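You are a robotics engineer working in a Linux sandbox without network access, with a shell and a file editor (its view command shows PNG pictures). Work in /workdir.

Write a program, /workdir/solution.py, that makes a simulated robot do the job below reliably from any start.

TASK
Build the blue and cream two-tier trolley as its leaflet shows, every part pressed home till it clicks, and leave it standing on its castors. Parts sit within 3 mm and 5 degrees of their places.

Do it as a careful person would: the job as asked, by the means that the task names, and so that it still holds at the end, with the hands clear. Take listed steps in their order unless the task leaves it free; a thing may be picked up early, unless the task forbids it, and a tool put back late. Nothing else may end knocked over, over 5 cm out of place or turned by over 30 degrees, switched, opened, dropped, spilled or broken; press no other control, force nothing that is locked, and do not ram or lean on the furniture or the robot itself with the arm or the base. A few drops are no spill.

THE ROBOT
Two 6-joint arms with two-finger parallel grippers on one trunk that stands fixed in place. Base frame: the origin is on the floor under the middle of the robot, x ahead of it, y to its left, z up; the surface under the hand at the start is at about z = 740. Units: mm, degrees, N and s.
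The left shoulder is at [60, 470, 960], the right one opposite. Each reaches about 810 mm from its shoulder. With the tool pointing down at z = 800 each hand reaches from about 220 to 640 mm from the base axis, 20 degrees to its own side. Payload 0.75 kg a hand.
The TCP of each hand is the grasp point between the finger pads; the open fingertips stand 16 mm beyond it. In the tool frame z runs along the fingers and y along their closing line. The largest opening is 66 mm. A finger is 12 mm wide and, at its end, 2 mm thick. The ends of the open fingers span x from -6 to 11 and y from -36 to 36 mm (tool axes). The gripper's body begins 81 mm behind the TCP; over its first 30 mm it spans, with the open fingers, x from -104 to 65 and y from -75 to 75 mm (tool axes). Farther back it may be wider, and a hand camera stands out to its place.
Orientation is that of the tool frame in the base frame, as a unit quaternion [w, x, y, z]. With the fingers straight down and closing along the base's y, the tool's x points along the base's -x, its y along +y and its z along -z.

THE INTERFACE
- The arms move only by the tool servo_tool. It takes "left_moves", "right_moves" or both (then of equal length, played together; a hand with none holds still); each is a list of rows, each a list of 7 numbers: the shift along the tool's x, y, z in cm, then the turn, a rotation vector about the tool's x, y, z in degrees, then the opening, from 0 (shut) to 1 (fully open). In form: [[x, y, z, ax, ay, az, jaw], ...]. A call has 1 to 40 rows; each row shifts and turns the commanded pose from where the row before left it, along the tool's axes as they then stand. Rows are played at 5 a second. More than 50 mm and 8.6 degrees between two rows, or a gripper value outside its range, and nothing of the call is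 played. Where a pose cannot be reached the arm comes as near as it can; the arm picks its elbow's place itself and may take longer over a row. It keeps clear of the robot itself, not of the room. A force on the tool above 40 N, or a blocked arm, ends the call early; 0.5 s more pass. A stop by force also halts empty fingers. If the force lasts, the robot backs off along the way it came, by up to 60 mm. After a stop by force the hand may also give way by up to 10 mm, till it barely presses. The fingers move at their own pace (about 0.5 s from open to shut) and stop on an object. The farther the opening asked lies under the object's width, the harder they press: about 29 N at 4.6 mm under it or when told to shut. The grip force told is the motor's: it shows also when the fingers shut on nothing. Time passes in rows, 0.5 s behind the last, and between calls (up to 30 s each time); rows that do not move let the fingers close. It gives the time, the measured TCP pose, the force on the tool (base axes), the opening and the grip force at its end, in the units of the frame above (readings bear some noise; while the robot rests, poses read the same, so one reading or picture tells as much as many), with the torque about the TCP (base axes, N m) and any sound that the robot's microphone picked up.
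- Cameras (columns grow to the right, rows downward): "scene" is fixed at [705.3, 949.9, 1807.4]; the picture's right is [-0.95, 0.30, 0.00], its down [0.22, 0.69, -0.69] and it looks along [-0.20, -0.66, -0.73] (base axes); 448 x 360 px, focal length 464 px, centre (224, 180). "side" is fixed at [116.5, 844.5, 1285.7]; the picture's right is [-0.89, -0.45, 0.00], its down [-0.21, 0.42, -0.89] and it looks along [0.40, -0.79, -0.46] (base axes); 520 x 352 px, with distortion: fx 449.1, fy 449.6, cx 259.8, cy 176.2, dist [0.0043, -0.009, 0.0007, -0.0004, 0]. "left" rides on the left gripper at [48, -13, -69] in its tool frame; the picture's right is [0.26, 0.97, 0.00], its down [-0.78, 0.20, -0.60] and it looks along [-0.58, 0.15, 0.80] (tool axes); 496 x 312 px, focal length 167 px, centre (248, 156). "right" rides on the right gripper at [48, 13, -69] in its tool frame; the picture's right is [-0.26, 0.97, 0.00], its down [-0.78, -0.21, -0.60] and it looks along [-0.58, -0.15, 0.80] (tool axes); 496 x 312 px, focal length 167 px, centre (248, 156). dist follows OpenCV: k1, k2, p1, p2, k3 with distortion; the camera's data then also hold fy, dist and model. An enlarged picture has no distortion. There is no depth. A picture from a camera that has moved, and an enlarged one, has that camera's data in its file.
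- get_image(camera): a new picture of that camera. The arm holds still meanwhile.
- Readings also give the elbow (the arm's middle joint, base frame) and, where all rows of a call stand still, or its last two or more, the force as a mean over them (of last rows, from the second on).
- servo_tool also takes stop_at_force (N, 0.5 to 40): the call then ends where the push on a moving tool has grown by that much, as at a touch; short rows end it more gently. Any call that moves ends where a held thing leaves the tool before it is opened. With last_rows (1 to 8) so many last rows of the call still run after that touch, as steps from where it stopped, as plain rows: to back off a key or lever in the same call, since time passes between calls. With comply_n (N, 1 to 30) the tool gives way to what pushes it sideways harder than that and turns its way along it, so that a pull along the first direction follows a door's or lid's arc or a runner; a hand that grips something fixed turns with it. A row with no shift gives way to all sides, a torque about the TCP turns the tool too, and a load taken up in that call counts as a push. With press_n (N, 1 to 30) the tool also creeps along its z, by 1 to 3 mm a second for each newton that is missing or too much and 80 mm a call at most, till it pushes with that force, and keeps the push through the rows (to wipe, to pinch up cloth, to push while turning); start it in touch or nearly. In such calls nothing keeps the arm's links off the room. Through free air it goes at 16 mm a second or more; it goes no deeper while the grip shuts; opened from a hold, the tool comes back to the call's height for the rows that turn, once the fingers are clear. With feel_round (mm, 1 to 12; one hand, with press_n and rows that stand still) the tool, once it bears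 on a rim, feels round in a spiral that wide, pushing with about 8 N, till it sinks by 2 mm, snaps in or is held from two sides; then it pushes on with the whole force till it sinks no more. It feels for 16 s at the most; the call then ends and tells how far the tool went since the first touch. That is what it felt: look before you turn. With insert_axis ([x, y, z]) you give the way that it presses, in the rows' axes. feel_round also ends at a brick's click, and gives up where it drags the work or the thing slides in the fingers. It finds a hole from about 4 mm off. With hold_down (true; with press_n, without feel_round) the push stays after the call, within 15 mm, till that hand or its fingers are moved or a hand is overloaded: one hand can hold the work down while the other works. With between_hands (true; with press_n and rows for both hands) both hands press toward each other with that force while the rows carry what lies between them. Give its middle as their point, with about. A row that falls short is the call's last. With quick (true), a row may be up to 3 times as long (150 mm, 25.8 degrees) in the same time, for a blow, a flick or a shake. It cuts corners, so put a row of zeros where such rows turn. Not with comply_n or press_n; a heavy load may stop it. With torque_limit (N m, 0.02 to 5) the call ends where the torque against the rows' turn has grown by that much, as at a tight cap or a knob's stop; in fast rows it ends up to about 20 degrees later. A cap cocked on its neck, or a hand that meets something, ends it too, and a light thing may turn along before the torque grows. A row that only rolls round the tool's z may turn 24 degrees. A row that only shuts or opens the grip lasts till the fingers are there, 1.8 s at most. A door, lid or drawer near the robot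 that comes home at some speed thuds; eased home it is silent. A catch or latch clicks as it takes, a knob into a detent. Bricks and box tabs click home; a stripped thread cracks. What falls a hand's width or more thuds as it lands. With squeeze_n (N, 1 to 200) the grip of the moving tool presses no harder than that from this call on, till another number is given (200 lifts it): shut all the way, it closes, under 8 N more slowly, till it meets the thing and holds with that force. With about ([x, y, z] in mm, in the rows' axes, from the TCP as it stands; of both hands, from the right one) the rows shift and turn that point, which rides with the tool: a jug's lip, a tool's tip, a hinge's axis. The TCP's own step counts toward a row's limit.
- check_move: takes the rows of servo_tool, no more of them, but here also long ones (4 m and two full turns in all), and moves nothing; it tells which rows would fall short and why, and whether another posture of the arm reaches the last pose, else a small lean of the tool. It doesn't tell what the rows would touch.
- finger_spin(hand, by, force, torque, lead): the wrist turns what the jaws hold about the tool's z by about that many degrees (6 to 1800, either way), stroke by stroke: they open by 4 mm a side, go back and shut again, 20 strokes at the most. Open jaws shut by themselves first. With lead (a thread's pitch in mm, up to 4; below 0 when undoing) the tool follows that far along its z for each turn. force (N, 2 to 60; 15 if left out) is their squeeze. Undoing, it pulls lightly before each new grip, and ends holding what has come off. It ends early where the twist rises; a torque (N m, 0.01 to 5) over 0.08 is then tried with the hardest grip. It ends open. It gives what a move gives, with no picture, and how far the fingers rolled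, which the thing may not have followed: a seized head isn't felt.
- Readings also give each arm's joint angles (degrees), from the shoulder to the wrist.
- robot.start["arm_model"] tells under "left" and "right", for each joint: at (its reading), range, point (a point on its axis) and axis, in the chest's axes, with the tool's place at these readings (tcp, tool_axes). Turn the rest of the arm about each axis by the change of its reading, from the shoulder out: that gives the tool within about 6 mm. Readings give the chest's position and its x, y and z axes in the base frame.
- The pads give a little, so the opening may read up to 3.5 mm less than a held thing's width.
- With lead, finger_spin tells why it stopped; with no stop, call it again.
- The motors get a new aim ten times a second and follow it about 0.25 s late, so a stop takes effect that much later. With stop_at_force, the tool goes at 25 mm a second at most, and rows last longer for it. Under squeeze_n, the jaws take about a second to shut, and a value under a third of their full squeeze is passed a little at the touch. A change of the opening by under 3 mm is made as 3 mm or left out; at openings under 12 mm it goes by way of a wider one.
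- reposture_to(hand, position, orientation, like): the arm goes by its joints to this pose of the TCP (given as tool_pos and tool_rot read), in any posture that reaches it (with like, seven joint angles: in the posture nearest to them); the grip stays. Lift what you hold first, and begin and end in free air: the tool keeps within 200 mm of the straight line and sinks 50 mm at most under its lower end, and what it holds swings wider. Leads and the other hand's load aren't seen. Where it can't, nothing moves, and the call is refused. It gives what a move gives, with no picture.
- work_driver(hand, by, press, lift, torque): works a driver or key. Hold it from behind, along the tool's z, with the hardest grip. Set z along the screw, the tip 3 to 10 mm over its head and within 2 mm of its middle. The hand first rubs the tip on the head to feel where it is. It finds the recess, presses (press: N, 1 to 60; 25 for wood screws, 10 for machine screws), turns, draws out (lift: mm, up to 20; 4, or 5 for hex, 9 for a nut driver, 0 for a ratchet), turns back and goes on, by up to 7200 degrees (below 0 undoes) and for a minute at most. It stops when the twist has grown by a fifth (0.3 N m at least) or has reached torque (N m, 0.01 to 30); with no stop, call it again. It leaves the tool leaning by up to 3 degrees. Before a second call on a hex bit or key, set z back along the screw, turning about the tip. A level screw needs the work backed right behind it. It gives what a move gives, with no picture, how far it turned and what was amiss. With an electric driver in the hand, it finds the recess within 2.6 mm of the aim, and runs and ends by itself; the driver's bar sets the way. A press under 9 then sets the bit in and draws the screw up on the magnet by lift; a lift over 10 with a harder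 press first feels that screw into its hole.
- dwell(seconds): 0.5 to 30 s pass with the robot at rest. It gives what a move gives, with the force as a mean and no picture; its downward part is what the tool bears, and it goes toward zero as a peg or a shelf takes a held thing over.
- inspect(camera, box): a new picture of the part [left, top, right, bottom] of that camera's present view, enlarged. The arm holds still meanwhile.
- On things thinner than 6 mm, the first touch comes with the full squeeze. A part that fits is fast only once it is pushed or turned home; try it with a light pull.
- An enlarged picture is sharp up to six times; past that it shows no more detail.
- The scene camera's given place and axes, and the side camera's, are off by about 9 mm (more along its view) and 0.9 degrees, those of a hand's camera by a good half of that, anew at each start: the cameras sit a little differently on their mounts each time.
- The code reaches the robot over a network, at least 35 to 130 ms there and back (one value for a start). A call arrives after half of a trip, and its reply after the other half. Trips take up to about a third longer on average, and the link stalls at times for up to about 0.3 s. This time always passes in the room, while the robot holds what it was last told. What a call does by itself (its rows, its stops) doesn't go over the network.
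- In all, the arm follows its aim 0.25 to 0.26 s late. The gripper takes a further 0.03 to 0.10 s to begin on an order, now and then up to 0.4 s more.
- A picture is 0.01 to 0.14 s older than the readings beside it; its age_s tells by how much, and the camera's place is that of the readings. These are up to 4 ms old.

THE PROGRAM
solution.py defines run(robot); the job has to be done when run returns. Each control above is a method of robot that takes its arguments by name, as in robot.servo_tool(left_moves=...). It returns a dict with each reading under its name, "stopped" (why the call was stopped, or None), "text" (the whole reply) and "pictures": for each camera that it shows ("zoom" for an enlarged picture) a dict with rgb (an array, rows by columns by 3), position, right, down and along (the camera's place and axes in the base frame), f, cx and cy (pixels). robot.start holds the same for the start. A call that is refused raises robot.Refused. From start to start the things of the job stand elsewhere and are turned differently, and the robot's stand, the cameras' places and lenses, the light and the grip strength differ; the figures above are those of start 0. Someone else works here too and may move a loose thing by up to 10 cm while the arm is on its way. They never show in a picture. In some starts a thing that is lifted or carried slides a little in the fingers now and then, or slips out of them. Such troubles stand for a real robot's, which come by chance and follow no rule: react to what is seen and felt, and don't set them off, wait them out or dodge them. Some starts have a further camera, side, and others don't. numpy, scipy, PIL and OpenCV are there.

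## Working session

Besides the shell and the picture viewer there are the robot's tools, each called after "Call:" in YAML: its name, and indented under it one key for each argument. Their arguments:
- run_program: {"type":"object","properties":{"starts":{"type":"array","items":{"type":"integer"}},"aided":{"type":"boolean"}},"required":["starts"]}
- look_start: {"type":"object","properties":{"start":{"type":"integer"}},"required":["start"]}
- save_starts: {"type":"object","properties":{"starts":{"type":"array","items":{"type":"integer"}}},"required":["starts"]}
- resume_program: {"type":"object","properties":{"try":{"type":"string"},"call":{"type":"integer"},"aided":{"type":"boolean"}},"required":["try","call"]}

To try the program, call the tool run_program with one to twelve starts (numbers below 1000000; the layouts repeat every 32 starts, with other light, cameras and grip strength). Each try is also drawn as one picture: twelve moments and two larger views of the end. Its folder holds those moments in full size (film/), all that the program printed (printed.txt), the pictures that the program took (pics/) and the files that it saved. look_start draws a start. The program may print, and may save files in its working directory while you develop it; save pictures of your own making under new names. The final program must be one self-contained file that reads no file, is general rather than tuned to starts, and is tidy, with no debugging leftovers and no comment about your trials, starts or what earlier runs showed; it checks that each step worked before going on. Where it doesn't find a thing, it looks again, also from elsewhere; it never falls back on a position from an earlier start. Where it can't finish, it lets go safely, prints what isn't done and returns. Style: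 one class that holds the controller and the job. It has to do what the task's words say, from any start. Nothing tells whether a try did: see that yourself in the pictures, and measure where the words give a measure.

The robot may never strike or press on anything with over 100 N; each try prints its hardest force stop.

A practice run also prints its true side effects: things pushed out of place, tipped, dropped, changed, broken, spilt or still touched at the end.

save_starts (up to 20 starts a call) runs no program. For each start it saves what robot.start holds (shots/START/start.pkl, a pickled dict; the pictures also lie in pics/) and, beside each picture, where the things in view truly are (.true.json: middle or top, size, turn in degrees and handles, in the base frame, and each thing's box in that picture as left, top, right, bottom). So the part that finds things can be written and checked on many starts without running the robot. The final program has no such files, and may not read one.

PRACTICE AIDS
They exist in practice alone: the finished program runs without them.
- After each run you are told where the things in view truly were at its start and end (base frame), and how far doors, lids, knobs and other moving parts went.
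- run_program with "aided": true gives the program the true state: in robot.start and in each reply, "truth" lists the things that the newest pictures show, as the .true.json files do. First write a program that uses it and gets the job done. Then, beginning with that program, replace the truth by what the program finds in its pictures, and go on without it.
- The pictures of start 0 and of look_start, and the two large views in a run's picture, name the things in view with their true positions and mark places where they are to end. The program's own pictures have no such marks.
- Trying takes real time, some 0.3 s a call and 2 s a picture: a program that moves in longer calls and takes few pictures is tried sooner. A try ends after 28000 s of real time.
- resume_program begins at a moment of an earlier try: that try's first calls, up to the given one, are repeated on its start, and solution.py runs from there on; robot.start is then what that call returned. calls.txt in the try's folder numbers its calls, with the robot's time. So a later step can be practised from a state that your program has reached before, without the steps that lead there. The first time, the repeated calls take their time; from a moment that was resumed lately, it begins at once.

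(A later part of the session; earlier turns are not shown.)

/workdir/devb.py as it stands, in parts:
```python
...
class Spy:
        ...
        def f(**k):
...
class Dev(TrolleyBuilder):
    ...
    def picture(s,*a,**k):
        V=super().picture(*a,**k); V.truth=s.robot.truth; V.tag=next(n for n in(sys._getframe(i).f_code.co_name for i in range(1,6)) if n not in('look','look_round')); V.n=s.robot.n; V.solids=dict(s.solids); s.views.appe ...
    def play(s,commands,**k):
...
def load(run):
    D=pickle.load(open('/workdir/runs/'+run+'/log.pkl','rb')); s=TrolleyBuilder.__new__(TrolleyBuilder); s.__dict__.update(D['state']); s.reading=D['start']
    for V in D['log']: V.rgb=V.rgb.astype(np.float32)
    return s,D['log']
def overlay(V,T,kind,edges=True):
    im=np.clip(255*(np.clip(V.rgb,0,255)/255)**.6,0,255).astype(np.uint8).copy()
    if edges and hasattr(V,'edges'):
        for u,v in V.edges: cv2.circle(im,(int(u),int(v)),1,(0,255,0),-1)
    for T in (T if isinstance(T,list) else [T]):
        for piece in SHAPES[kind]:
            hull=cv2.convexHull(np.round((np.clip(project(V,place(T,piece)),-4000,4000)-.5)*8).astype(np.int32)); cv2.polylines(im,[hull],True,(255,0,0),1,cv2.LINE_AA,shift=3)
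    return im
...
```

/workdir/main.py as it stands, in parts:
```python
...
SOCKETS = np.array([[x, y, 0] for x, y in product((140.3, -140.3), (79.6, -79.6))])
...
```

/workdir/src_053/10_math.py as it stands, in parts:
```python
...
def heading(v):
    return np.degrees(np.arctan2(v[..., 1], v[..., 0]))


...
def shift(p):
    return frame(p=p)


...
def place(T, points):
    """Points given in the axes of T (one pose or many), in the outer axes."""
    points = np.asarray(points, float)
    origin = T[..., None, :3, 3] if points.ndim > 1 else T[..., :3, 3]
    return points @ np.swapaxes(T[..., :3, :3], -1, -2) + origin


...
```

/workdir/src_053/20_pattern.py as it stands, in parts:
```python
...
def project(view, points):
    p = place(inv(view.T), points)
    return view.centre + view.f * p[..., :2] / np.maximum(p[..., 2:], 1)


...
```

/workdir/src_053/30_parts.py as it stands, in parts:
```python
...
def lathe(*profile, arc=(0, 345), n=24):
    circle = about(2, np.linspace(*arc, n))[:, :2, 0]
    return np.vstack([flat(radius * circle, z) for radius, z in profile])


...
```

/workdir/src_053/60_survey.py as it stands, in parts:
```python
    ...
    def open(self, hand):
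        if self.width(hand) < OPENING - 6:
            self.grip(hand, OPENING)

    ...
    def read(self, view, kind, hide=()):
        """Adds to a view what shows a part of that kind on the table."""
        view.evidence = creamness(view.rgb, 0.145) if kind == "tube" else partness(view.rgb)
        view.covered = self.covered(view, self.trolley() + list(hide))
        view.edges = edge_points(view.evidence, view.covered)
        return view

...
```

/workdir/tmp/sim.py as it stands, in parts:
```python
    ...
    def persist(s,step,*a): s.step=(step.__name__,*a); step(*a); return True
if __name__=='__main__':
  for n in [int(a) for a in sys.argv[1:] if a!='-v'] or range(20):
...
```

```bash
cd /workdir && sed -n '/^\[8[2-9][0-9] /,/^\[12[0-9][0-9] /p' runs/053_start2/notes.txt | grep -vE "^\[[0-9]+ t[0-9]+ v[0-9]+\] (tube 0|thing|grasps|TEXT \['heard: snap)" | cut -c1-170 | head -70; for s in 8; do echo "=== $s"; grep -B22 -E "TROUBLE" runs/053_start$s/notes.txt | cut -c1-210; done
```

```text
[822 t1135 v137] last look tube 0.71 0.92 17.98 [-15.86  52.79  64.49  -6.98  81.63 -11.12]
[828 t1145 v137] TROUBLE the fingers met something
[834 t1154 v138] tray blue 128 [459.53   2.7  777.65] [-0. -0.  1.] 90.29
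[872 t1196 v149] tube fit 0.84 0.57 [562.5  316.3  763.72] [-1.5   0.3   1.72] 1.36
[876 t1202 v150] last look tube 0.7 0.97 20.22 [-17.5   41.72  86.73   6.14  29.88 -20.89]
[882 t1211 v150] took tube [10.8]
[883 t1213 v150] meet [330.   0. 910.] [0.71 0.   0.71] 10.71 [-41.43  34.36 105.69  32.08 -71.52 -69.85]
[884 t1214 v150] REFUSED reposture_to it found no way there; nothing moved [ 41.62  25.74   0.   105.37 -33.65 -66.33  74.6 ]
[884 t1214 v150] REFUSED reposture_to it found no way there; nothing moved [ 30.71  26.31   0.   102.22 -20.6  -17.9   49.18]
[896 t1233 v150] taker 5.79 [55.62 25.57 78.28  3.32 48.31 34.23] [0.71 0.41 0.83]
[897 t1234 v150] handed 10.6 [0.42 0.45 0.43] [-0.61  0.15 -0.13]
[903 t1245 v151] tray blue 123 [459.39   2.21 777.56] [-0. -0.  1.] 90.4
[904 t1247 v151] insert tube 2 8 9.44 [ 39.17  19.04 133.42 -38.71 -36.9   19.37]
[904 t1247 v151] REFUSED reposture_to it found no way there; nothing moved [ 37.69  20.51   0.   143.59 -27.99 -70.83   2.63]
[905 t1249 v151] REFUSED reposture_to it found no way there; nothing moved [ 37.69  20.51   0.   143.59 -27.99 -70.83   2.63]
[915 t1263 v153] watch tube 2 0.66 [7.  0.3 6. ] [ 0.  -0.6  0. ]
[919 t1272 v153] hooked [-0.33 -2.36 -8.16] 10.4
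[921 t1275 v153] push 9 [0, 0] [-0.28 -0.66  0.98] [[-1.3, -0.3, 14.9]]
[924 t1279 v153] MARK tube 2 6
[934 t1291 v156] tube fit 0.63 0.49 [542.74 363.76 764.11] [-1.26 -0.24  2.11] 0.02
[938 t1296 v157] last look tube 0.7 0.93 15.04 [-12.17  39.55  90.81   2.24  28.78 -12.66]
[943 t1304 v157] took tube [10.8]
[948 t1312 v158] tray blue 138 [454.76   0.24 777.86] [-0. -0.  1.] 92.33
[949 t1314 v158] insert tube 1 30 14.15 [-14.92  48.8   83.14 -88.03  64.82 -52.5 ]
[959 t1330 v160] watch tube 2 0.52 [-2.  -1.9  1. ] [0. 0. 0.]
[965 t1340 v160] hooked [ 9.61 -1.77 13.23] 10.8
[971 t1349 v161] tray blue 132 [468.31   0.71 777.85] [-0. -0.  1.] 91.49
[972 t1351 v161] insert tube 1 6 19.26 [-14.53  50.52  78.83 -86.64  65.35 -55.29]
[981 t1365 v163] watch tube 2 0.51 [-1.1   0.9  -4.91] [-0.  -6.6 -0. ]
[988 t1378 v163] hooked [ 1.58 -1.13 -1.04] 10.8
[994 t1388 v164] tray blue 142 [469.22  -0.71 777.62] [-0. -0.  1.] 91.47
[995 t1390 v164] insert tube 1 30 20.32 [-13.8   53.64  77.85 -92.63  69.84 -50.9 ]
[1005 t1406 v166] watch tube 2 0.57 [ 0.8 -1.9 -1.3] [-0.   0.6 -0. ]
[1012 t1418 v166] hooked [ -3.36  10.51 -29.13] 10.8
[1014 t1420 v166] push 9 [0, 0] [ -6.05   6.   -20.14] [[2.7, -1.6, 2.3]]
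[1021 t1432 v167] tray blue 136 [460.57  72.44 778.12] [-0. -0.  1.] 92.0
[1022 t1434 v167] insert tube 1 5 27.93 [ -5.78  58.1   67.82 -76.99  87.9  -53.93]
[1031 t1448 v169] watch tube 2 0.21 [ 3.43 -0.9   9.25] [  0.  -14.1   0. ]
[1031 t1448 v169] TROUBLE the tube isn't where it was in the fingers
[1033 t1451 v169] lay [403. 380. 740.] 100.0 109.42 [-12.48  26.64 119.37 -28.17  29.91  87.42]
[1045 t1471 v170] tray blue 126 [460.75  72.73 777.47] [0. 0. 1.] 91.87
[1077 t1508 v179] tray blue 136 [460.77  72.73 777.32] [0. 0. 1.] 91.95
[1078 t1510 v179] roll home [460.77  72.73 775.1 ] [455.    0.  775.1] 7.7
[1087 t1524 v179] took wall [1.6]
[1093 t1535 v180] tray blue 130 [454.93  -0.13 777.88] [-0. -0.  1.] 89.92
[1103 t1546 v183] tube fit 0.77 0.48 [411.39 348.93 749.47] [-0.61 -3.07  3.27] -0.39
[1107 t1552 v184] last look tube 0.83 0.77 45.76 [ -12.32   25.84  119.45   -2.49   33.75 -113.98]
[1110 t1557 v184] took tube [10.8]
[1115 t1565 v185] tray blue 132 [454.52  -0.62 777.72] [-0. -0.  1.] 89.99
[1116 t1567 v185] TROUBLE a tube's socket can't be reached
[1118 t1570 v185] lay [493. 200. 740.] 0.0 -0.63 [-34.04  41.27  87.96  -2.93  49.4  144.38]
[1128 t1588 v186] tray blue 134 [454.83  -0.33 777.85] [-0. -0.  1.] 90.0
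[1165 t1629 v197] tube fit 0.88 0.49 [494.58 198.22 748.82] [-3.42  0.22  2.62] -0.46
[1169 t1635 v198] last look tube 0.8 0.96 52.11 [-33.48  42.57  84.85  -3.4   51.76 -34.94]
[1171 t1640 v198] took tube [10.8]
[1176 t1647 v199] tray blue 131 [454.63  -0.17 777.58] [-0. -0.  1.] 90.01
[1177 t1649 v199] insert tube 1 32 11.83 [-21.42  48.68 104.13  38.2  -70.16 -18.36]
[1177 t1649 v199] REFUSED reposture_to it found no way there; nothing moved [ 22.58  32.95   0.    98.27 -65.96 -40.21  59.32]
[1178 t1651 v199] REFUSED reposture_to it found no way there; nothing moved [ 22.58  32.95   0.    98.27 -65.96 -40.21  59.32]
[1178 t1651 v199] REFUSED reposture_to it found no way there; nothing moved [ 21.28  22.8    0.    99.18 -54.54 -18.29  48.87]
[1189 t1666 v201] watch tube 2 0.54 [1.04 1.9  0.75] [0.  2.4 0. ]
[1195 t1676 v201] hooked [ 0.27 -1.98 -6.37] 10.8
[1197 t1679 v201] push 9 [0, 0] [-2.38  0.65  0.55] [[-3.3, 1.3, 15.2]]
[1198 t1680 v201] push 16 [0, 0] [-0.6   1.21 -0.79] [[-4.2, 2.7, 21.9]]
[1201 t1684 v201] MARK tube 3 7
=== 8
[674 t965 v111] took tube [10.8]
[675 t967 v111] meet [430.   0. 910.] [-1.  0.  0.] 15.91 [-44.77  29.54  89.15 -58.64  59.83  -7.43]
[686 t986 v111] taker 13.85 [ 55.4   26.84 118.2   -1.5  -40.5  -95.72] [-0.54 -0.5  -0.6 ]
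[687 t988 v111] handed 10.7 [-0.11 -0.35 -0.66] [-0.33 -0.18 -0.61]
[689 t992 v111] REFUSED reposture_to it found no way there; nothing moved [ 14.78 -25.73   0.   103.92   0.1   84.92   0.26]
[689 t992 v111] REFUSED reposture_to it found no way there; nothing moved [ 35.09  -0.37   0.   110.48  -0.46  21.76 -47.44]
[695 t1000 v112] tray blue 123 [470.34  31.36 777.81] [-0.  0.  1.] 89.61
[696 t1002 v112] insert tube 3 44 12.16 [ 48.2   41.32  87.39 -84.16  41.88 114.85]
[708 t1019 v114] watch tube 2 0.54 [ 1.2 -1.2  1.7] [-0. -0.  0.]
[715 t1032 v114] hooked [ 2.69 -0.63 -0.53] 10.5
[721 t1041 v115] tray blue 123 [472.47  33.53 777.74] [-0.01  0.    1.  ] 90.78
[722 t1043 v115] insert tube 3 44 16.28 [ 48.23  42.08  85.37 -82.71  41.98 112.96]
[731 t1056 v117] watch tube 2 0.49 [ 1.54 -0.4  -1.43] [ 0.   2.1 -0. ]
[737 t1068 v117] hooked [ 5.36  1.62 -0.56] 10.8
[743 t1077 v118] tray blue 122 [475.09  33.47 777.5 ] [-0. -0.  1.] 90.91
[744 t1079 v118] insert tube 3 25 16.78 [  22.41   43.22   84.25   88.67   45.08 -116.2 ]
[753 t1092 v120] watch tube 2 0.59 [ 0.1  1.2 -1.5] [-0. -0.  0.]
[760 t1105 v120] hooked [5.49 2.25 0.38] 10.7
[766 t1114 v121] tray blue 122 [477.28  32.78 777.66] [-0. -0.  1.] 90.44
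[767 t1116 v121] insert tube 3 44 19.81 [ 47.95  42.75  85.57 -86.74  42.61 116.42]
[777 t1130 v123] watch tube 2 0.61 [ 0.9 -0.4  0. ] [0.  0.6 0. ]
[784 t1143 v123] hooked [ 4.35  4.78 -0.28] 10.7
[786 t1147 v123] TROUBLE a tube didn't click
[788 t1150 v123] lay [ 363. -180.  740.] -160.0 132.5 [ 47.48  30.16 119.5  -62.93  15.12 -90.36]
[788 t1150 v123] REFUSED reposture_to it found no way there; nothing moved [  47.3    20.76    0.    119.62  -41.27   19.55 -113.11]
[799 t1169 v124] tray blue 123 [476.44  32.23 777.66] [-0.  0.  1.] 90.56
[828 t1202 v132] tube 0.73 [ 362.  -182.   746.2] 20
[828 t1202 v132] tube 0.67 [526. 458. 762.] 0
[828 t1202 v132] tube 0.66 [526. 412. 762.] 0
[828 t1202 v132] tube 0.6 [526. 366. 762.] 0
[837 t1212 v135] tube 0.78 [ 362.  -182.   746.2] 20
[837 t1212 v135] tube fit 0.85 0.46 [ 361.73 -181.3   747.74] [-0.27  0.7   1.54] 1.07
[837 t1212 v135] grasps [ 361.73 -181.3   747.74] right [('right', 'tube', 68)]
[841 t1219 v136] last look tube 0.75 0.79 68.49 [41.08 37.9  94.56  1.66 47.84 21.29]
[843 t1223 v136] took tube [10.8]
[848 t1231 v137] tray blue 137 [476.15  32.14 777.46] [-0.  0.  1.] 90.58
[849 t1233 v137] TROUBLE a tube's socket can't be reached
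```

```bash
cd /workdir && cat tmp/pl.py; ./py tmp/pl.py 053_start2 949 966; ./py tmp/pl.py 053_start2 1004 1014;  ./py tmp/pl.py 053_start8 708 716
```

```text
import sys
from devb import *
run,a,b=sys.argv[1],int(sys.argv[2]),int(sys.argv[3])
D=pickle.load(open('runs/'+run+'/log.pkl','rb')); s,L=load(run)
for n,tag,h,q0,c0,cs,q1,sense in D['plays']:
    if a<=n<=b:
        exp=q0+(cs[-1]-command_for(q1,sense))-(c0-command_for(q0,sense)) if c0 is not None else q0
        T=s.forward(h,q1)
        print(n,tag,h[0],len(cs),'tip',place(T,PAD).round(1),'q',q1.round(1),'resid',(cs[-1]-command_for(q1,sense)).round(2))
951 glide/settle l 10 tip [540.1 127.6 869.2] q [-16.6  49.5  65.8 -65.9  70.5 -95.2] resid [ 0.05 -0.    0.15 -0.05 -0.25 -0.23]
952 <genexpr>/creep l 2 tip [543.1 125.7 871. ] q [-16.6  49.7  66.  -67.4  69.9 -94.6] resid [-0.04 -0.13  0.    0.1  -0.08 -0.24]
960 <genexpr>/creep l 2 tip [541.8 125.6 868.4] q [-16.6  49.7  66.3 -67.4  69.8 -94.5] resid [-0.4  -0.2  -0.33  1.06 -0.47 -0.05]
961 <genexpr>/creep l 2 tip [540.  121.7 867.3] q [-17.2  49.7  66.2 -66.9  69.3 -94.5] resid [-0.08 -0.13 -0.23  1.24 -0.47  0.28]
962 <genexpr>/creep l 2 tip [539.5 122.1 867.3] q [-17.2  49.7  66.1 -66.6  69.5 -94.2] resid [ 0.23 -0.04 -0.07  1.2  -0.64  0.22]
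963 <genexpr>/creep l 2 tip [541.5 122.3 867.5] q [-17.1  49.7  66.  -66.6  69.1 -94.6] resid [ 0.49  0.16 -0.03  1.26 -0.27  0.47]
964 <genexpr>/creep l 2 tip [541.7 124.1 867.5] q [-16.9  49.7  66.  -66.6  69.4 -94.2] resid [ 0.54  0.36 -0.03  1.34 -0.18  0.25]
965 insert/fit_tube l 24 tip [534.2 134.1 874.6] q [-14.7  45.8  82.7 -87.7  65.4 -53.5] resid [ 0.25  2.    0.84  1.39 -0.78  0.19]
1006 glide/settle l 4 tip [558.9 122.1 870.6] q [-15.6  53.2  62.9 -73.3  70.6 -91.3] resid [-0.16  0.05 -0.08  0.7  -0.12 -0.28]
1007 <genexpr>/creep l 2 tip [559.2 121.7 870.2] q [-15.7  53.3  62.5 -72.9  70.6 -91.8] resid [-0.2   0.31  0.3   0.88 -0.13 -0.07]
1008 <genexpr>/creep l 2 tip [558.3 121.6 869.6] q [-15.7  53.5  62.3 -72.8  71.  -92.1] resid [-0.24  0.52  0.58  1.12 -0.3   0.15]
1009 <genexpr>/creep l 2 tip [557.2 120.8 869.4] q [-15.8  53.6  62.  -72.4  71.2 -92.4] resid [-0.13  0.82  0.81  1.09 -0.48  0.47]
1010 <genexpr>/creep l 2 tip [555.6 118.4 868.2] q [-16.1  53.7  61.9 -72.4  71.3 -92.4] resid [ 0.14  0.93  0.92  1.53 -0.72  0.41]
1011 <genexpr>/creep l 2 tip [556.1 118.2 867.9] q [-16.1  53.9  61.6 -72.4  71.3 -92.7] resid [ 0.51  1.04  1.2   1.62 -0.77  0.78]
1012 insert/fit_tube l 24 tip [540.1 141.  831.4] q [-13.4  53.5  79.5 -90.9  68.4 -51.2] resid [-0.25 -0.06 -0.07  0.33  0.01  0.03]
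1014 insert/fit_tube l 1 tip [532.9 145.7 824. ] q [-13.1  53.5  79.9 -88.5  68.9 -50.2] resid [ 0.05  0.38  1.19  0.29 -0.42  0.4 ]
709 glide/settle r 4 tip [572.4 -98.3 865.6] q [ 46.8  49.   57.5 -41.   60.3  57.4] resid [-0.11 -0.19  0.19  0.08 -0.3   0.05]
710 <genexpr>/creep r 2 tip [573.4 -98.  864.5] q [ 46.7  49.1  57.6 -41.4  59.9  57.6] resid [ 0.05 -0.29  0.03 -0.26 -0.24  0.56]
711 <genexpr>/creep r 2 tip [573.2 -97.  865.3] q [ 47.1  49.1  58.  -42.9  59.7  59.2] resid [ 0.1  -0.3  -0.36 -0.09  0.06  0.19]
712 <genexpr>/creep r 2 tip [576.1 -94.1 873.2] q [ 46.9  49.2  56.  -41.3  60.5  57.7] resid [ 0.02 -0.38  0.73 -0.   -0.31  0.24]
713 <genexpr>/creep r 2 tip [575.1 -96.1 869.6] q [ 46.6  49.3  56.  -40.4  60.7  57.1] resid [ 0.1  -0.11  0.7  -0.17 -0.07  0.06]
714 <genexpr>/creep r 2 tip [574.9 -96.  868.9] q [ 46.6  49.3  56.  -40.3  60.7  56.5] resid [ 0.1   0.06  0.72 -0.22  0.06  0.32]
715 insert/fit_tube r 24 tip [ 560.5 -108.7  865.2] q [ 48.3  39.6  87.3 -83.2  42.4 112.8] resid [ 0.12  0.89  0.23  0.6  -0.25  0.14]
```

```bash
cd /workdir && cat > tmp/wv.py <<'E'
import sys
from devb import *
def sheet(items,out,cols=4,k=1):
    ims=[cv2.resize(i,None,fx=k,fy=k,interpolation=cv2.INTER_AREA) if k!=1 else i for i in items]
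    h=max(i.shape[0] for i in ims); w=max(i.shape[1] for i in ims)
    S=np.zeros((h*((len(ims)+cols-1)//cols),w*cols,3),np.uint8)
    for n,i in enumerate(ims): S[n//cols*h:n//cols*h+i.shape[0],n%cols*w:n%cols*w+i.shape[1]]=i
    cv2.imwrite(out,S[...,::-1])
def label(im,t): cv2.putText(im,t,(4,16),0,.55,(255,255,0),2); return im
if __name__=='__main__':
    ims=[]
    for spec in sys.argv[1:]:
        run,vs=spec.split(':'); s,L=load(run)
        for v in map(int,vs.split(',')):
            V=L[v]; im=overlay(V,V.tube,V.kind,False) if hasattr(V,'tube') else overlay(V,[], 'cap',False)
            ims.append(label(im,'%s v%d %s'%(run[-7:],v,V.tag)))
    sheet(ims,'tmp/o.png',k=.6)
E
./py tmp/wv.py 053_start2:158,159,161,162,164,165,167,168 053_start8:112,113,115,116,118,119,121,122
```

```text
(no output)
```

View /workdir/tmp/o.png

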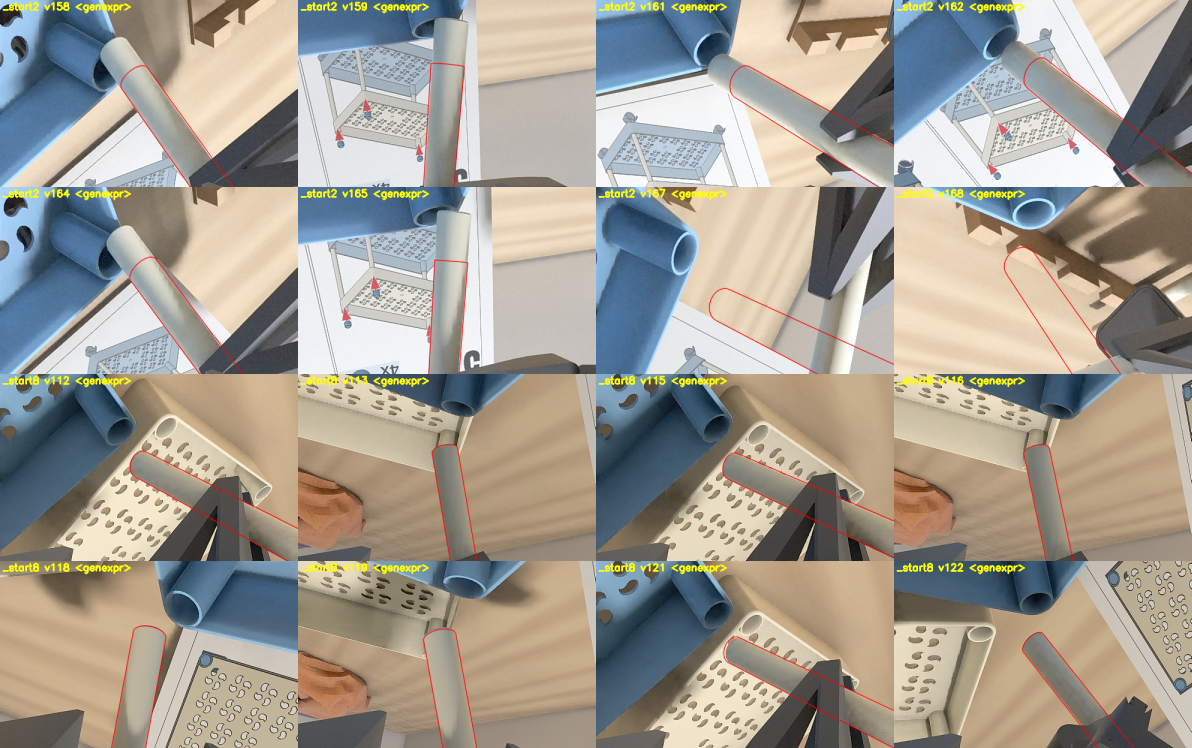

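```bash
cd /workdir && ./py - <<'E'
s=open('devb.py').read()
s=s.replace("if n not in('look','look_round'))","if n not in('look','look_round','<genexpr>'))").replace("next(n for n in(sys._getframe(i).f_code.co_name for i in range(1,6))","next(n for n in[f.name for f in traceback.extract_stack()[-2::-1]]")
open('devb.py','w').write(s)
E
./py - <<'E'
from wv import *
s,L=load('053_start8'); ims=[]
for v in (112,113,115,116,118,119,121,122):
    V=L[v]; im=overlay(V,V.tube,'tube',False)
    tray=V.solids['blue'].T@shift(-Z*17); m=place(tray,SOCKETS[3]+Z*34)
    for r in (6.6,8.2):
        p=project(V,m+lathe((r,0))); cv2.polylines(im,[np.round((p-.5)*8).astype(np.int32)],True,(0,255,0),1,cv2.LINE_AA,shift=3)
    ims.append(im)
    t=[t for t in V.truth if t['name']=='blue trolley tray']; tb=[t for t in V.truth if t['name']=='cream tube' and t['centre'][2]>800]
    print(v,tray[:3,3],heading(tray[:3,0]),t and (t[0]['centre'],t[0]['yaw']),place(V.tube,Z*90),tb and tb[0]['centre'])
sheet(ims,'tmp/o.png',3,.8)
E
grep -h "hooked" runs/053_start*/notes.txt | awk '{print}' | grep -E " 1[01]\.[0-9]$" | cut -c1-70; grep -h -A0 "cal " runs/053_start*/notes.txt | cut -c1-200
```

```text
112 [470.34  31.36 775.1 ] 89.6120949323574 ([465.0, 33.0, 792.0], -90.0) [576.98 -89.88 911.95] [570.0, -86.0, 912.0]
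113 [470.34  31.36 775.1 ] 89.6120949323574 ([465.0, 33.0, 792.0], -90.0) [576.98 -89.88 911.95] [570.0, -86.0, 911.0]
115 [472.47  33.53 775.1 ] 90.78051129543702 ([466.0, 35.0, 792.0], -89.0) [582.54 -87.79 909.91] [576.0, -85.0, 909.0]
116 [472.47  33.53 775.1 ] 90.78051129543702 ([466.0, 35.0, 792.0], -89.0) [582.54 -87.79 909.91] [576.0, -85.0, 909.0]
118 [475.09  33.47 775.1 ] 90.90868577068835 ([469.0, 35.0, 792.0], -89.0) [582.22 -86.   911.08] [576.0, -85.0, 910.0]
119 [475.09  33.47 775.1 ] 90.90868577068835 ([469.0, 35.0, 792.0], -89.0) [582.22 -86.   911.08] [576.0, -85.0, 909.0]
121 [477.28  32.78 775.1 ] 90.44181678973027 ([472.0, 34.0, 792.0], -89.0) [585.61 -89.94 909.53] [580.0, -88.0, 909.0]
122 [477.28  32.78 775.1 ] 90.44181678973027 ([472.0, 34.0, 792.0], -89.0) [585.61 -89.94 909.53] [580.0, -88.0, 908.0]
[637 t901 v102] hooked [ 4.33  2.73 -0.49] 10.5
[660 t939 v105] hooked [ 2.39 -0.82 -5.6 ] 10.9
[719 t1028 v112] hooked [ 3.74  1.76 -7.13] 10.5
[765 t1095 v119] hooked [ 0.57 -1.33 -6.62] 10.9
[809 t1159 v126] hooked [-0.9   1.98 -8.91] 10.9
[894 t1321 v150] hooked [ 4.5   1.05 -0.95] 10.4
[919 t1362 v153] hooked [ 2.62  1.34 -5.4 ] 10.9
[987 t1470 v160] hooked [ 1.64  0.61 -6.06] 10.4
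[1032 t1541 v167] hooked [ 2.63  0.87 -2.17] 10.9
[1057 t1584 v170] hooked [-0.38  1.51 -8.23] 10.9
[1107 t1658 v177] hooked [-0.77  0.54 -6.88] 10.9
[802 t1110 v133] hooked [ 1.87  2.61 -8.57] 10.3
[919 t1272 v153] hooked [-0.33 -2.36 -8.16] 10.4
[965 t1340 v160] hooked [ 9.61 -1.77 13.23] 10.8
[988 t1378 v163] hooked [ 1.58 -1.13 -1.04] 10.8
[1012 t1418 v166] hooked [ -3.36  10.51 -29.13] 10.8
[1195 t1676 v201] hooked [ 0.27 -1.98 -6.37] 10.8
[1268 t1772 v216] hooked [-1.46  1.11 -8.38] 10.8
[618 t876 v99] hooked [ 4.3   3.25 -0.26] 10.4
[638 t908 v102] hooked [ 0.59  1.61 -6.77] 10.4
[706 t1010 v109] hooked [-0.27 -1.25 -6.22] 10.4
[753 t1080 v116] hooked [ 2.91 -1.95 -3.74] 10.7
[777 t1121 v119] hooked [ 5.92 -3.33  0.15] 10.7
[800 t1161 v122] hooked [ 0.75 -3.22 -4.45] 10.7
[821 t1198 v125] hooked [ 0.11  1.87 -7.09] 10.7
[862 t1259 v132] hooked [-0.37  1.84 -8.45] 10.7
[827 t1190 v134] hooked [ 0.97 -0.68 -4.45] 10.6
[849 t1226 v137] hooked [ 0.31  3.19 -8.74] 10.6
[966 t1389 v157] hooked [ 3.94  2.82 -0.15] 10.4
[987 t1424 v160] hooked [-2.2  -0.54 -6.6 ] 10.4
[1094 t1570 v180] hooked [ 2.68 -3.46 -0.08] 10.8
[1114 t1607 v183] hooked [ 0.78 -1.7  -5.83] 10.8
[1158 t1673 v190] hooked [ 0.    2.35 -6.8 ] 10.8
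[715 t1032 v114] hooked [ 2.69 -0.63 -0.53] 10.5
[737 t1068 v117] hooked [ 5.36  1.62 -0.56] 10.8
[760 t1105 v120] hooked [5.49 2.25 0.38] 10.7
[784 t1143 v123] hooked [ 4.35  4.78 -0.28] 10.7
[932 t1348 v153] hooked [ 3.69  2.64 -0.34] 10.8
[958 t1388 v156] hooked [-0.88  0.04 -8.19] 10.8
[1044 t1512 v171] hooked [ 2.74 -0.16 -0.97] 10.7
[1069 t1552 v174] hooked [-0.76  0.27 -6.89] 10.7
[1117 t1624 v181] hooked [-0.46 -0.17 -6.06] 10.8
[1164 t1696 v188] hooked [ 0.23 -1.05 -7.55] 10.8
[73 t80 v23] cal [10, 11] [3.44 3.65 3.81 3.13 5.27 4.58] 10.85 [498.07 -39.84 774.  ]
--
[76 t92 v23] cal [10, 10] [ 9.04  3.76  4.93  6.18  7.72 15.9 ] 21.1 [ 548.94 -135.77  774.  ]
--
[73 t77 v23] cal [10, 10] [ 6.69  6.25  4.93  7.88 11.58  9.89] 19.42 [495.64  13.04 774.  ]
--
[73 t79 v23] cal [10, 10] [6.66 8.73 6.36 6.56 9.15 7.29] 15.66 [504.87  58.54 774.  ]
--
[78 t90 v24] cal [11, 11] [6.59 8.09 6.75 5.67 4.2  6.07] 14.52 [547.53  65.51 774.  ]
--
[73 t80 v23] cal [10, 11] [7.5  6.69 3.07 6.84 8.09 7.49] 16.3 [505.96  58.53 774.  ]
```

View /workdir/tmp/o.png

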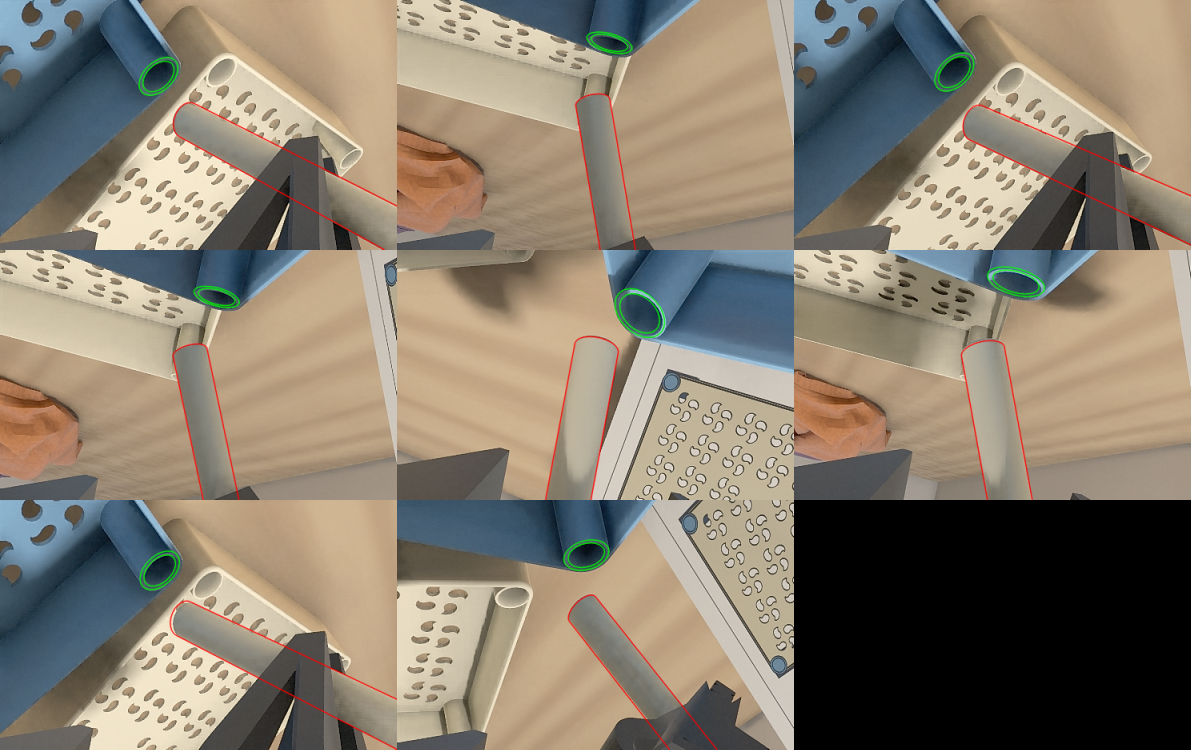

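```bash
cd /workdir && ./py - <<'E'
import glob,re
for f in sorted(glob.glob('runs/053_start*/notes.txt')):
    out={}; k=None
    for l in open(f):
        m=re.search(r'insert (\w+) (\d) (\d+)',l)
        if m: k=m.group(1); c=m.group(2); idx=int(m.group(3))
        m=re.search(r'hooked \[(.*)\]',l)
        if m: z=float(m.group(1).split()[2]); out.setdefault(k,[]).append('%s%s:%.0f'%(c,'-' if idx>=24 else '+',z))
    print(f[5:17]); [print('   ',k,*v) for k,v in out.items()]
E
grep -h "watch castor" runs/053_start*/notes.txt | awk '{printf "%s ",$7}'; echo;  grep -h "watch cap" runs/053_start*/notes.txt | awk '{printf "%s ",$7}'; echo; grep -h "swivel" runs/053_start*/notes.txt | awk '{printf "%s ",$6}'; echo; grep -E "mount|depths|in hand|press|TROUBLE" runs/053_start11/notes.txt | cut -c1-150; grep -h depths runs/053_start*/notes.txt
```

```text
053_start11/
    castor 1+:-10 3+:-10 0+:-13 2+:-11
    tube 3-:-0 3+:-6 2-:-7 1-:-7 0+:-9
    cap 3-:-8 1+:-11 2+:-7 0-:-3 0+:-6
053_start19/
    castor 1+:-13 3+:-12 0+:-12 2+:-8
    tube 3-:-1 3-:-5 2-:-6 1+:-2 1+:-8 0+:-7
    cap 3+:-7 1+:-4 1+:-4 1+:-3 1+:-8 2+:-9 0-:-7
053_start2/n
    castor 1+:-9 3+:-11 0+:-10 2+:-13
    tube 3-:-9 2+:-8 1-:13 1+:-1 1-:-29 1-:-6 0+:-8
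    cap 3-:-7 1+:-8 2+:-7 0+:-7
053_start3/n
    castor 1+:-9 3+:-12 0+:-10 2+:-12
    tube 3-:-0 3-:-7 2+:-6 1-:-4 1-:0 1-:-4 1+:-7 0+:-8
    cap 3-:-5 1-:-0 1+:-6 2-:-8 0+:-7
053_start4/n
    castor 1+:-10 3+:-13 0+:-9 2+:-13
    tube 3+:-4 3-:-9 2-:-0 2+:-7 1-:-0 1-:-6 0+:-7
    cap 3-:-8 1+:-6 2-:-7 0+:-5
053_start8/n
    castor 1+:-10 3+:-12 0+:-12 2+:-12
    tube 3-:-1 3-:-1 3-:0 3-:-0 3-:-0 3-:-8 2+:-1 2+:-7 1+:-6 0-:-8
    cap 3-:-8 1+:-4 1-:-7 1+:-9 2-:-9 0-:-7
0.56 0.72 0.51 0.51 0.35 0.54 0.45 0.62 0.63 0.64 0.66 0.69 0.42 0.7 0.48 0.61 0.68 0.65 0.62 0.67 0.63 0.59 0.55 0.58 0.68 0.59 0.53 
0.49 0.4 0.59 0.6 0.59 0.47 0.52 0.45 0.45 0.48 0.51 0.53 0.62 0.54 0.6 0.57 0.33 0.33 0.55 0.59 0.47 0.57 0.56 0.56 0.55 0.55 0.49 0.42 0.54 0.58 0.55 0.59 0.53 
0 0 0 0 0 0 0 0 0 0 0 0 0 0 20 0 
[827 t1183 v129] in hand 39 1.35 [ 0.45  0.31 -1.61] [ 0.67 -0.13  0.17]
[831 t1189 v130] mount 6.12 [ 54.67  34.24  53.     0.37  87.45 -33.65]
[835 t1193 v131] in hand 37 1.35 [-0.03 -0.05  0.45] [-0.    0.4  -0.05]
[844 t1208 v132] in hand 37 1.34 [-0.04  0.26  0.05] [-0.17 -0.15 -0.01]
[844 t1208 v132] depths [4.9  3.88 6.93 5.91]
[850 t1217 v133] in hand 37 1.32 [ 0.07 -0.53 -1.04] [-0.06 -0.21  0.15]
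[854 t1222 v134] mount 6.32 [ 54.6   34.35  52.63   0.59  87.8  -33.64]
[858 t1226 v135] in hand 38 1.34 [-0.14  0.13  0.8 ] [ 0.09  0.59 -0.22]
[867 t1242 v136] in hand 38 1.3 [-0.71  0.02  1.15] [-0.64  1.51 -0.11]
[867 t1242 v136] depths [ 0.54 -4.09 -0.97 -5.6 ]
[873 t1251 v137] in hand 39 1.34 [ 0.5  -0.16 -1.89] [ 0.64 -1.01  0.37]
[877 t1256 v138] mount 6.5 [ 53.61  34.6   52.3    1.18  86.97 -34.2 ]
[881 t1260 v139] in hand 36 1.33 [-0.19  0.26  0.94] [ 0.27  0.48 -0.21]
[890 t1275 v140] in hand 33 1.33 [-0.33 -0.12  1.31] [-1.01  1.36  0.03]
[890 t1275 v140] depths [ 0.53 -5.88 -1.03 -7.44]
[897 t1285 v141] in hand 43 2.33 [ 0.22 -0.15 -2.25] [ 0.6  -0.51  0.18]
[901 t1291 v142] mount 6.47 [ 52.74  34.59  52.38   2.11  85.94 -34.71]
[905 t1295 v143] in hand 39 0.33 [-0.18  0.29  0.92] [ 0.33  0.15 -0.17]
[914 t1310 v144] in hand 37 1.35 [ 0.09 -0.22 -0.06] [-0.12 -0.02 -0.05]
[914 t1310 v144] depths [3.2  1.55 5.61 3.97]
[918 t1319 v144] TROUBLE the cream tray didn't go onto the tubes
[976 t1393 v156] in hand 33 2.3 [0.65 0.28 0.12] [-0.01 -0.18  0.42]
[980 t1399 v157] mount 8.61 [ 49.18  25.09  71.    11.47  67.44 137.86]
[985 t1406 v158] in hand 26 2.35 [-0.05 -0.09  0.43] [-1.07 -0.69  0.08]
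[994 t1420 v159] in hand 33 2.35 [-0.18  0.11 -0.48] [ 1.12  0.75 -0.07]
[994 t1420 v159] depths [11.76 14.2   8.52 10.96]
[1000 t1429 v160] press 30.0 90.0 15.1 [-47.04  26.58  71.63   4.22  52.12  80.12]
[1008 t1442 v160] press 10.0 270.0 10.25 [ 41.07  27.79  64.73  -2.17  76.66 -89.13]
[1021 t1461 v160] MARK pressing it home 9
[844 t1208 v132] depths [4.9  3.88 6.93 5.91]
[867 t1242 v136] depths [ 0.54 -4.09 -0.97 -5.6 ]
[890 t1275 v140] depths [ 0.53 -5.88 -1.03 -7.44]
[914 t1310 v144] depths [3.2  1.55 5.61 3.97]
[994 t1420 v159] depths [11.76 14.2   8.52 10.96]
[1149 t1718 v183] depths [6.82 5.9  8.92 8.  ]
[1304 t1822 v222] depths [10.71  9.76 10.44  9.5 ]
[903 t1316 v138] depths [7.65 8.63 6.22 7.2 ]
[1197 t1730 v196] depths [ 8.67  8.53 10.45 10.32]
[1201 t1750 v194] depths [8.8  9.81 8.97 9.97]
```

```bash
cd /workdir && for s in 3 19; do echo "=== $s"; grep -B5 -E "TROUBLE" runs/053_start$s/notes.txt | cut -c1-170; done; grep -h -B6 "STOPPED" runs/053_start8/notes.txt | cut -c1-200; grep -h "watch castor" runs/053_start*/notes.txt | cut -c1-100
```

```text
=== 3
[948 t1377 v143] last look cap 0.88 0.98 72.59 [ 58.19  32.99 105.06  -1.42  47.86 -78.16]
[950 t1382 v143] took cap [17.1]
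[957 t1391 v144] tray cream 117 [448.89  18.46 960.36] [-0. -0.  1.] 89.94
[958 t1392 v144] insert cap 3 31 28.23 [  17.03   48.75   63.94   88.7    89.51 -111.24]
[967 t1406 v146] watch cap 2 0.33 [ 4.44 -1.9   2.83] [-0.  -8.4  0. ]
[967 t1406 v146] TROUBLE the cap isn't where it was in the fingers
--
[1052 t1505 v167] last look cap 0.87 0.98 43.74 [34.39 47.47 79.88  8.41 76.13  8.7 ]
[1059 t1515 v167] took cap [16.5]
[1065 t1523 v168] tray cream 123 [449.05  18.56 960.29] [-0. -0.  1.] 90.01
[1066 t1525 v168] insert cap 3 29 22.94 [  22.94   24.13   90.34   76.38   48.09 -100.99]
[1076 t1539 v170] watch cap 2 0.33 [ 1.9  -1.7   4.69] [ 0.  -6.9 -0. ]
[1076 t1539 v170] TROUBLE the cap isn't where it was in the fingers
=== 19
[123 t155 v37] last look castor 0.85 0.91 41.29 [  52.71   46.02   80.85   23.16   48.22 -103.43]
[129 t164 v37] took stem [10.9]
[130 t167 v37] meet [430.   0. 910.] [0.   0.71 0.71] 25.41 [ 44.91  36.42  68.15  26.39  54.35 -60.61]
[140 t183 v37] taker 24.55 [-34.63  39.95  66.46 -52.13  67.86 -13.89] [ 0.37 -1.33 -2.73]
[150 t198 v39] watch castor 2 0.35 [-1.88  0.5  -3.46] [ 0.   4.5 -0. ]
[150 t198 v39] TROUBLE the castor isn't where it was in the fingers
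--
[356 t499 v69] lay [ 457. -370.  740.] -40.0 -55.88 [  12.05   34.02  102.2     4.41   48.72 -135.66]
[372 t521 v72] examine cap 0.88 0.89 [ 429.21 -116.89  749.12] [-0.66  0.75 -0.04] [-0.74 -0.65  0.16]
[372 t521 v72] grasps [ 429.21 -116.89  749.12] left [('left', 'cap', 57), ('left', 'lump', 133), ('right', 'cap', 12), ('right', 'lump', 87)]
[377 t529 v73] last look cap 0.76 0.94 57.88 [-61.27  64.31  48.58  19.63  34.74 151.66]
[383 t538 v73] took cap [0.0]
[383 t538 v73] TROUBLE the fingers missed the cap
[1324 t1931 v210] insert cap 1 42 24.19 [ -9.09  38.02  79.61 -91.84  80.76 -63.32]
[1335 t1948 v212] watch cap 2 0.58 [ 3.56 -1.4   1.45] [-0.  -3.3  0. ]
[1338 t1956 v212] hooked [ 2.21 -1.2  -7.12] 16.5
[1340 t1958 v212] push 9 [0, 0] [-0.77  0.49  1.81] [[-0.9, 0.2, 16.6]]
[1341 t1959 v212] push 16 [0, 0] [-2.85  1.38  1.32] [[2.1, -0.4, 27.5]]
[1342 t1960 v212] push 22 [0, 0] [-2.9   2.01  1.22] [[-2.3, 0.5, 36.5]]
[1343 t1960 v212] STOPPED servo_tool stopped in row 2 (left hand): the force on the tool passed its limit at 46 N (the readings are from after the stop); the commanded pose is now the measured one
[203 t258 v47] watch castor 2 0.56 [-0.43 -0.2  -2.3 ] [-0.  -0.6 -0. ]
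[268 t352 v54] watch castor 2 0.72 [-0.19 -0.1  -1.29] [-0.   1.5  0. ]
[447 t606 v81] watch castor 2 0.51 [ 1.28  0.8  -1.35] [-0.   1.8  0. ]
[503 t689 v88] watch castor 2 0.51 [ 0.83  1.5  -0.43] [-0.   3.3  0. ]
[150 t198 v39] watch castor 2 0.35 [-1.88  0.5  -3.46] [ 0.   4.5 -0. ]
[236 t318 v54] watch castor 2 0.54 [ 1.91 -1.9   0.18] [-0.   3.6  0. ]
[262 t362 v57] watch castor 2 0.45 [-0.9  -1.7   0.89] [-0.   1.5 -0. ]
[324 t456 v64] watch castor 2 0.62 [ 0.85 -1.9  -1.1 ] [ 0.   4.2 -0. ]
[693 t1002 v129] watch castor 2 0.63 [ 2.5  1.1 -0.8] [-0.   0.6  0. ]
[760 t1099 v136] watch castor 2 0.64 [-0.1 -1.7 -1.4] [ 0. -0.  0.]
[184 t233 v44] watch castor 2 0.66 [-0.8  -1.7  -1.85] [ 0.  -0.3 -0. ]
[335 t438 v68] watch castor 2 0.69 [ 1.4 -0.2 -1.2] [0.  0.6 0. ]
[553 t743 v99] watch castor 2 0.42 [ 2.43  1.4  -0.7 ] [-0.   1.2  0. ]
[614 t832 v106] watch castor 2 0.7 [ 1.2 -0.5 -2. ] [-0.   0.6  0. ]
[191 t242 v47] watch castor 2 0.48 [-0.79  0.5   0.19] [-0.  3. -0.]
[253 t331 v54] watch castor 2 0.61 [ 0.61  1.2  -0.73] [-0.   1.8  0. ]
[425 t580 v78] watch castor 2 0.68 [-0.76  1.9  -3.68] [ 0.  -3.3 -0. ]
[485 t669 v85] watch castor 2 0.65 [1.7  0.5  0.07] [ 0.   1.5 -0. ]
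[192 t253 v48] watch castor 2 0.62 [ 0.02 -1.2  -1.65] [-0.   1.8  0. ]
[256 t349 v55] watch castor 2 0.67 [-0.45 -1.2   0.16] [-0.   0.9  0. ]
[583 t818 v106] watch castor 2 0.63 [-0.91  0.7   1.68] [-0.  -3.6 -0. ]
[604 t852 v109] watch castor 2 0.59 [0.03 1.4  0.75] [-0.   0.9 -0. ]
[663 t938 v116] watch castor 2 0.55 [ 0.09  1.2  -1.81] [-0.  -2.1  0. ]
[195 t251 v47] watch castor 2 0.58 [-1.49  1.2  -0.8 ] [-0.   1.8 -0. ]
[287 t385 v58] watch castor 2 0.68 [ 0.4 -0.9 -1.7] [0. 0. 0.]
[495 t690 v89] watch castor 2 0.59 [ 0.7 -0.   0.8] [-0.  0. -0.]
[583 t819 v100] watch castor 2 0.53 [-0.4  -0.6   0.84] [ 0.  -2.1 -0. ]
```

```bash
cd /workdir && ./py tmp/wv.py 053_start3:144,145,168,169 053_start19:37,38,72,71 053_start4:204,205,206,207; ./py tmp/pl.py 053_start19 375 384; grep -A12 "missed the cap" runs/053_start19/notes.txt | cut -c1-150
```

```text
378 glide/settle l 20 tip [ 428.4 -114.5  746.4] q [-61.3  64.1  49.   20.   34.7 151.3] resid [ 0.06  0.18 -0.37 -0.08  0.36  0.1 ]
379 <genexpr>/creep l 2 tip [ 429.1 -115.   746.1] q [-61.2  64.4  48.4  19.8  34.9 151.5] resid [ 0.02  0.07 -0.12 -0.11  0.08  0.11]
380 <genexpr>/creep l 2 tip [ 429.6 -115.3  746.4] q [-61.2  64.5  48.   19.8  35.2 151.5] resid [ 0.02 -0.07  0.18 -0.57 -0.16  0.55]
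381 <genexpr>/creep l 2 tip [ 428.2 -117.3  746.3] q [-61.2  64.6  47.9  18.9  34.9 152.3] resid [ 0.02 -0.13  0.19 -0.34  0.4   0.37]
382 <genexpr>/creep l 2 tip [ 428.1 -115.2  745.8] q [-61.2  64.6  47.8  18.9  35.7 152.6] resid [ 0.02 -0.12  0.16 -0.23  0.3   0.07]
[383 t538 v73] TROUBLE the fingers missed the cap
[390 t549 v74] tray blue 148 [ 541.53 -131.65  773.94] [ 0.  0. -1.] 90.67
[419 t583 v82] thing [ 430.98 -182.4   750.  ] 336 104.61
[419 t583 v82] tube 0.9 [594. 154. 762.] 20
[419 t583 v82] tube 0.88 [578. 196. 762.] 20
[419 t583 v82] tube 0.85 [546. 280. 762.] 18
[419 t583 v82] tube 0.85 [562. 238. 762.] 20
[422 t589 v83] tray blue 148 [ 541.62 -131.59  774.05] [-0. -0. -1.] 90.67
[422 t589 v83] site [ 505.  -120.   775.1] 348.26
[431 t597 v86] examine cap 0.88 0.97 [ 432.44 -181.82  749.67] [0.59 0.81 0.01] [-0.8   0.58 -0.16]
[431 t597 v86] grasps [ 432.44 -181.82  749.67] left [('right', 'cap', 57), ('right', 'lump', 93)]
[435 t602 v87] last look cap 0.82 0.97 57.52 [ 36.52  32.87 125.92 -13.37 -24.08  -5.36]
[442 t613 v87] took cap [17.4]
```

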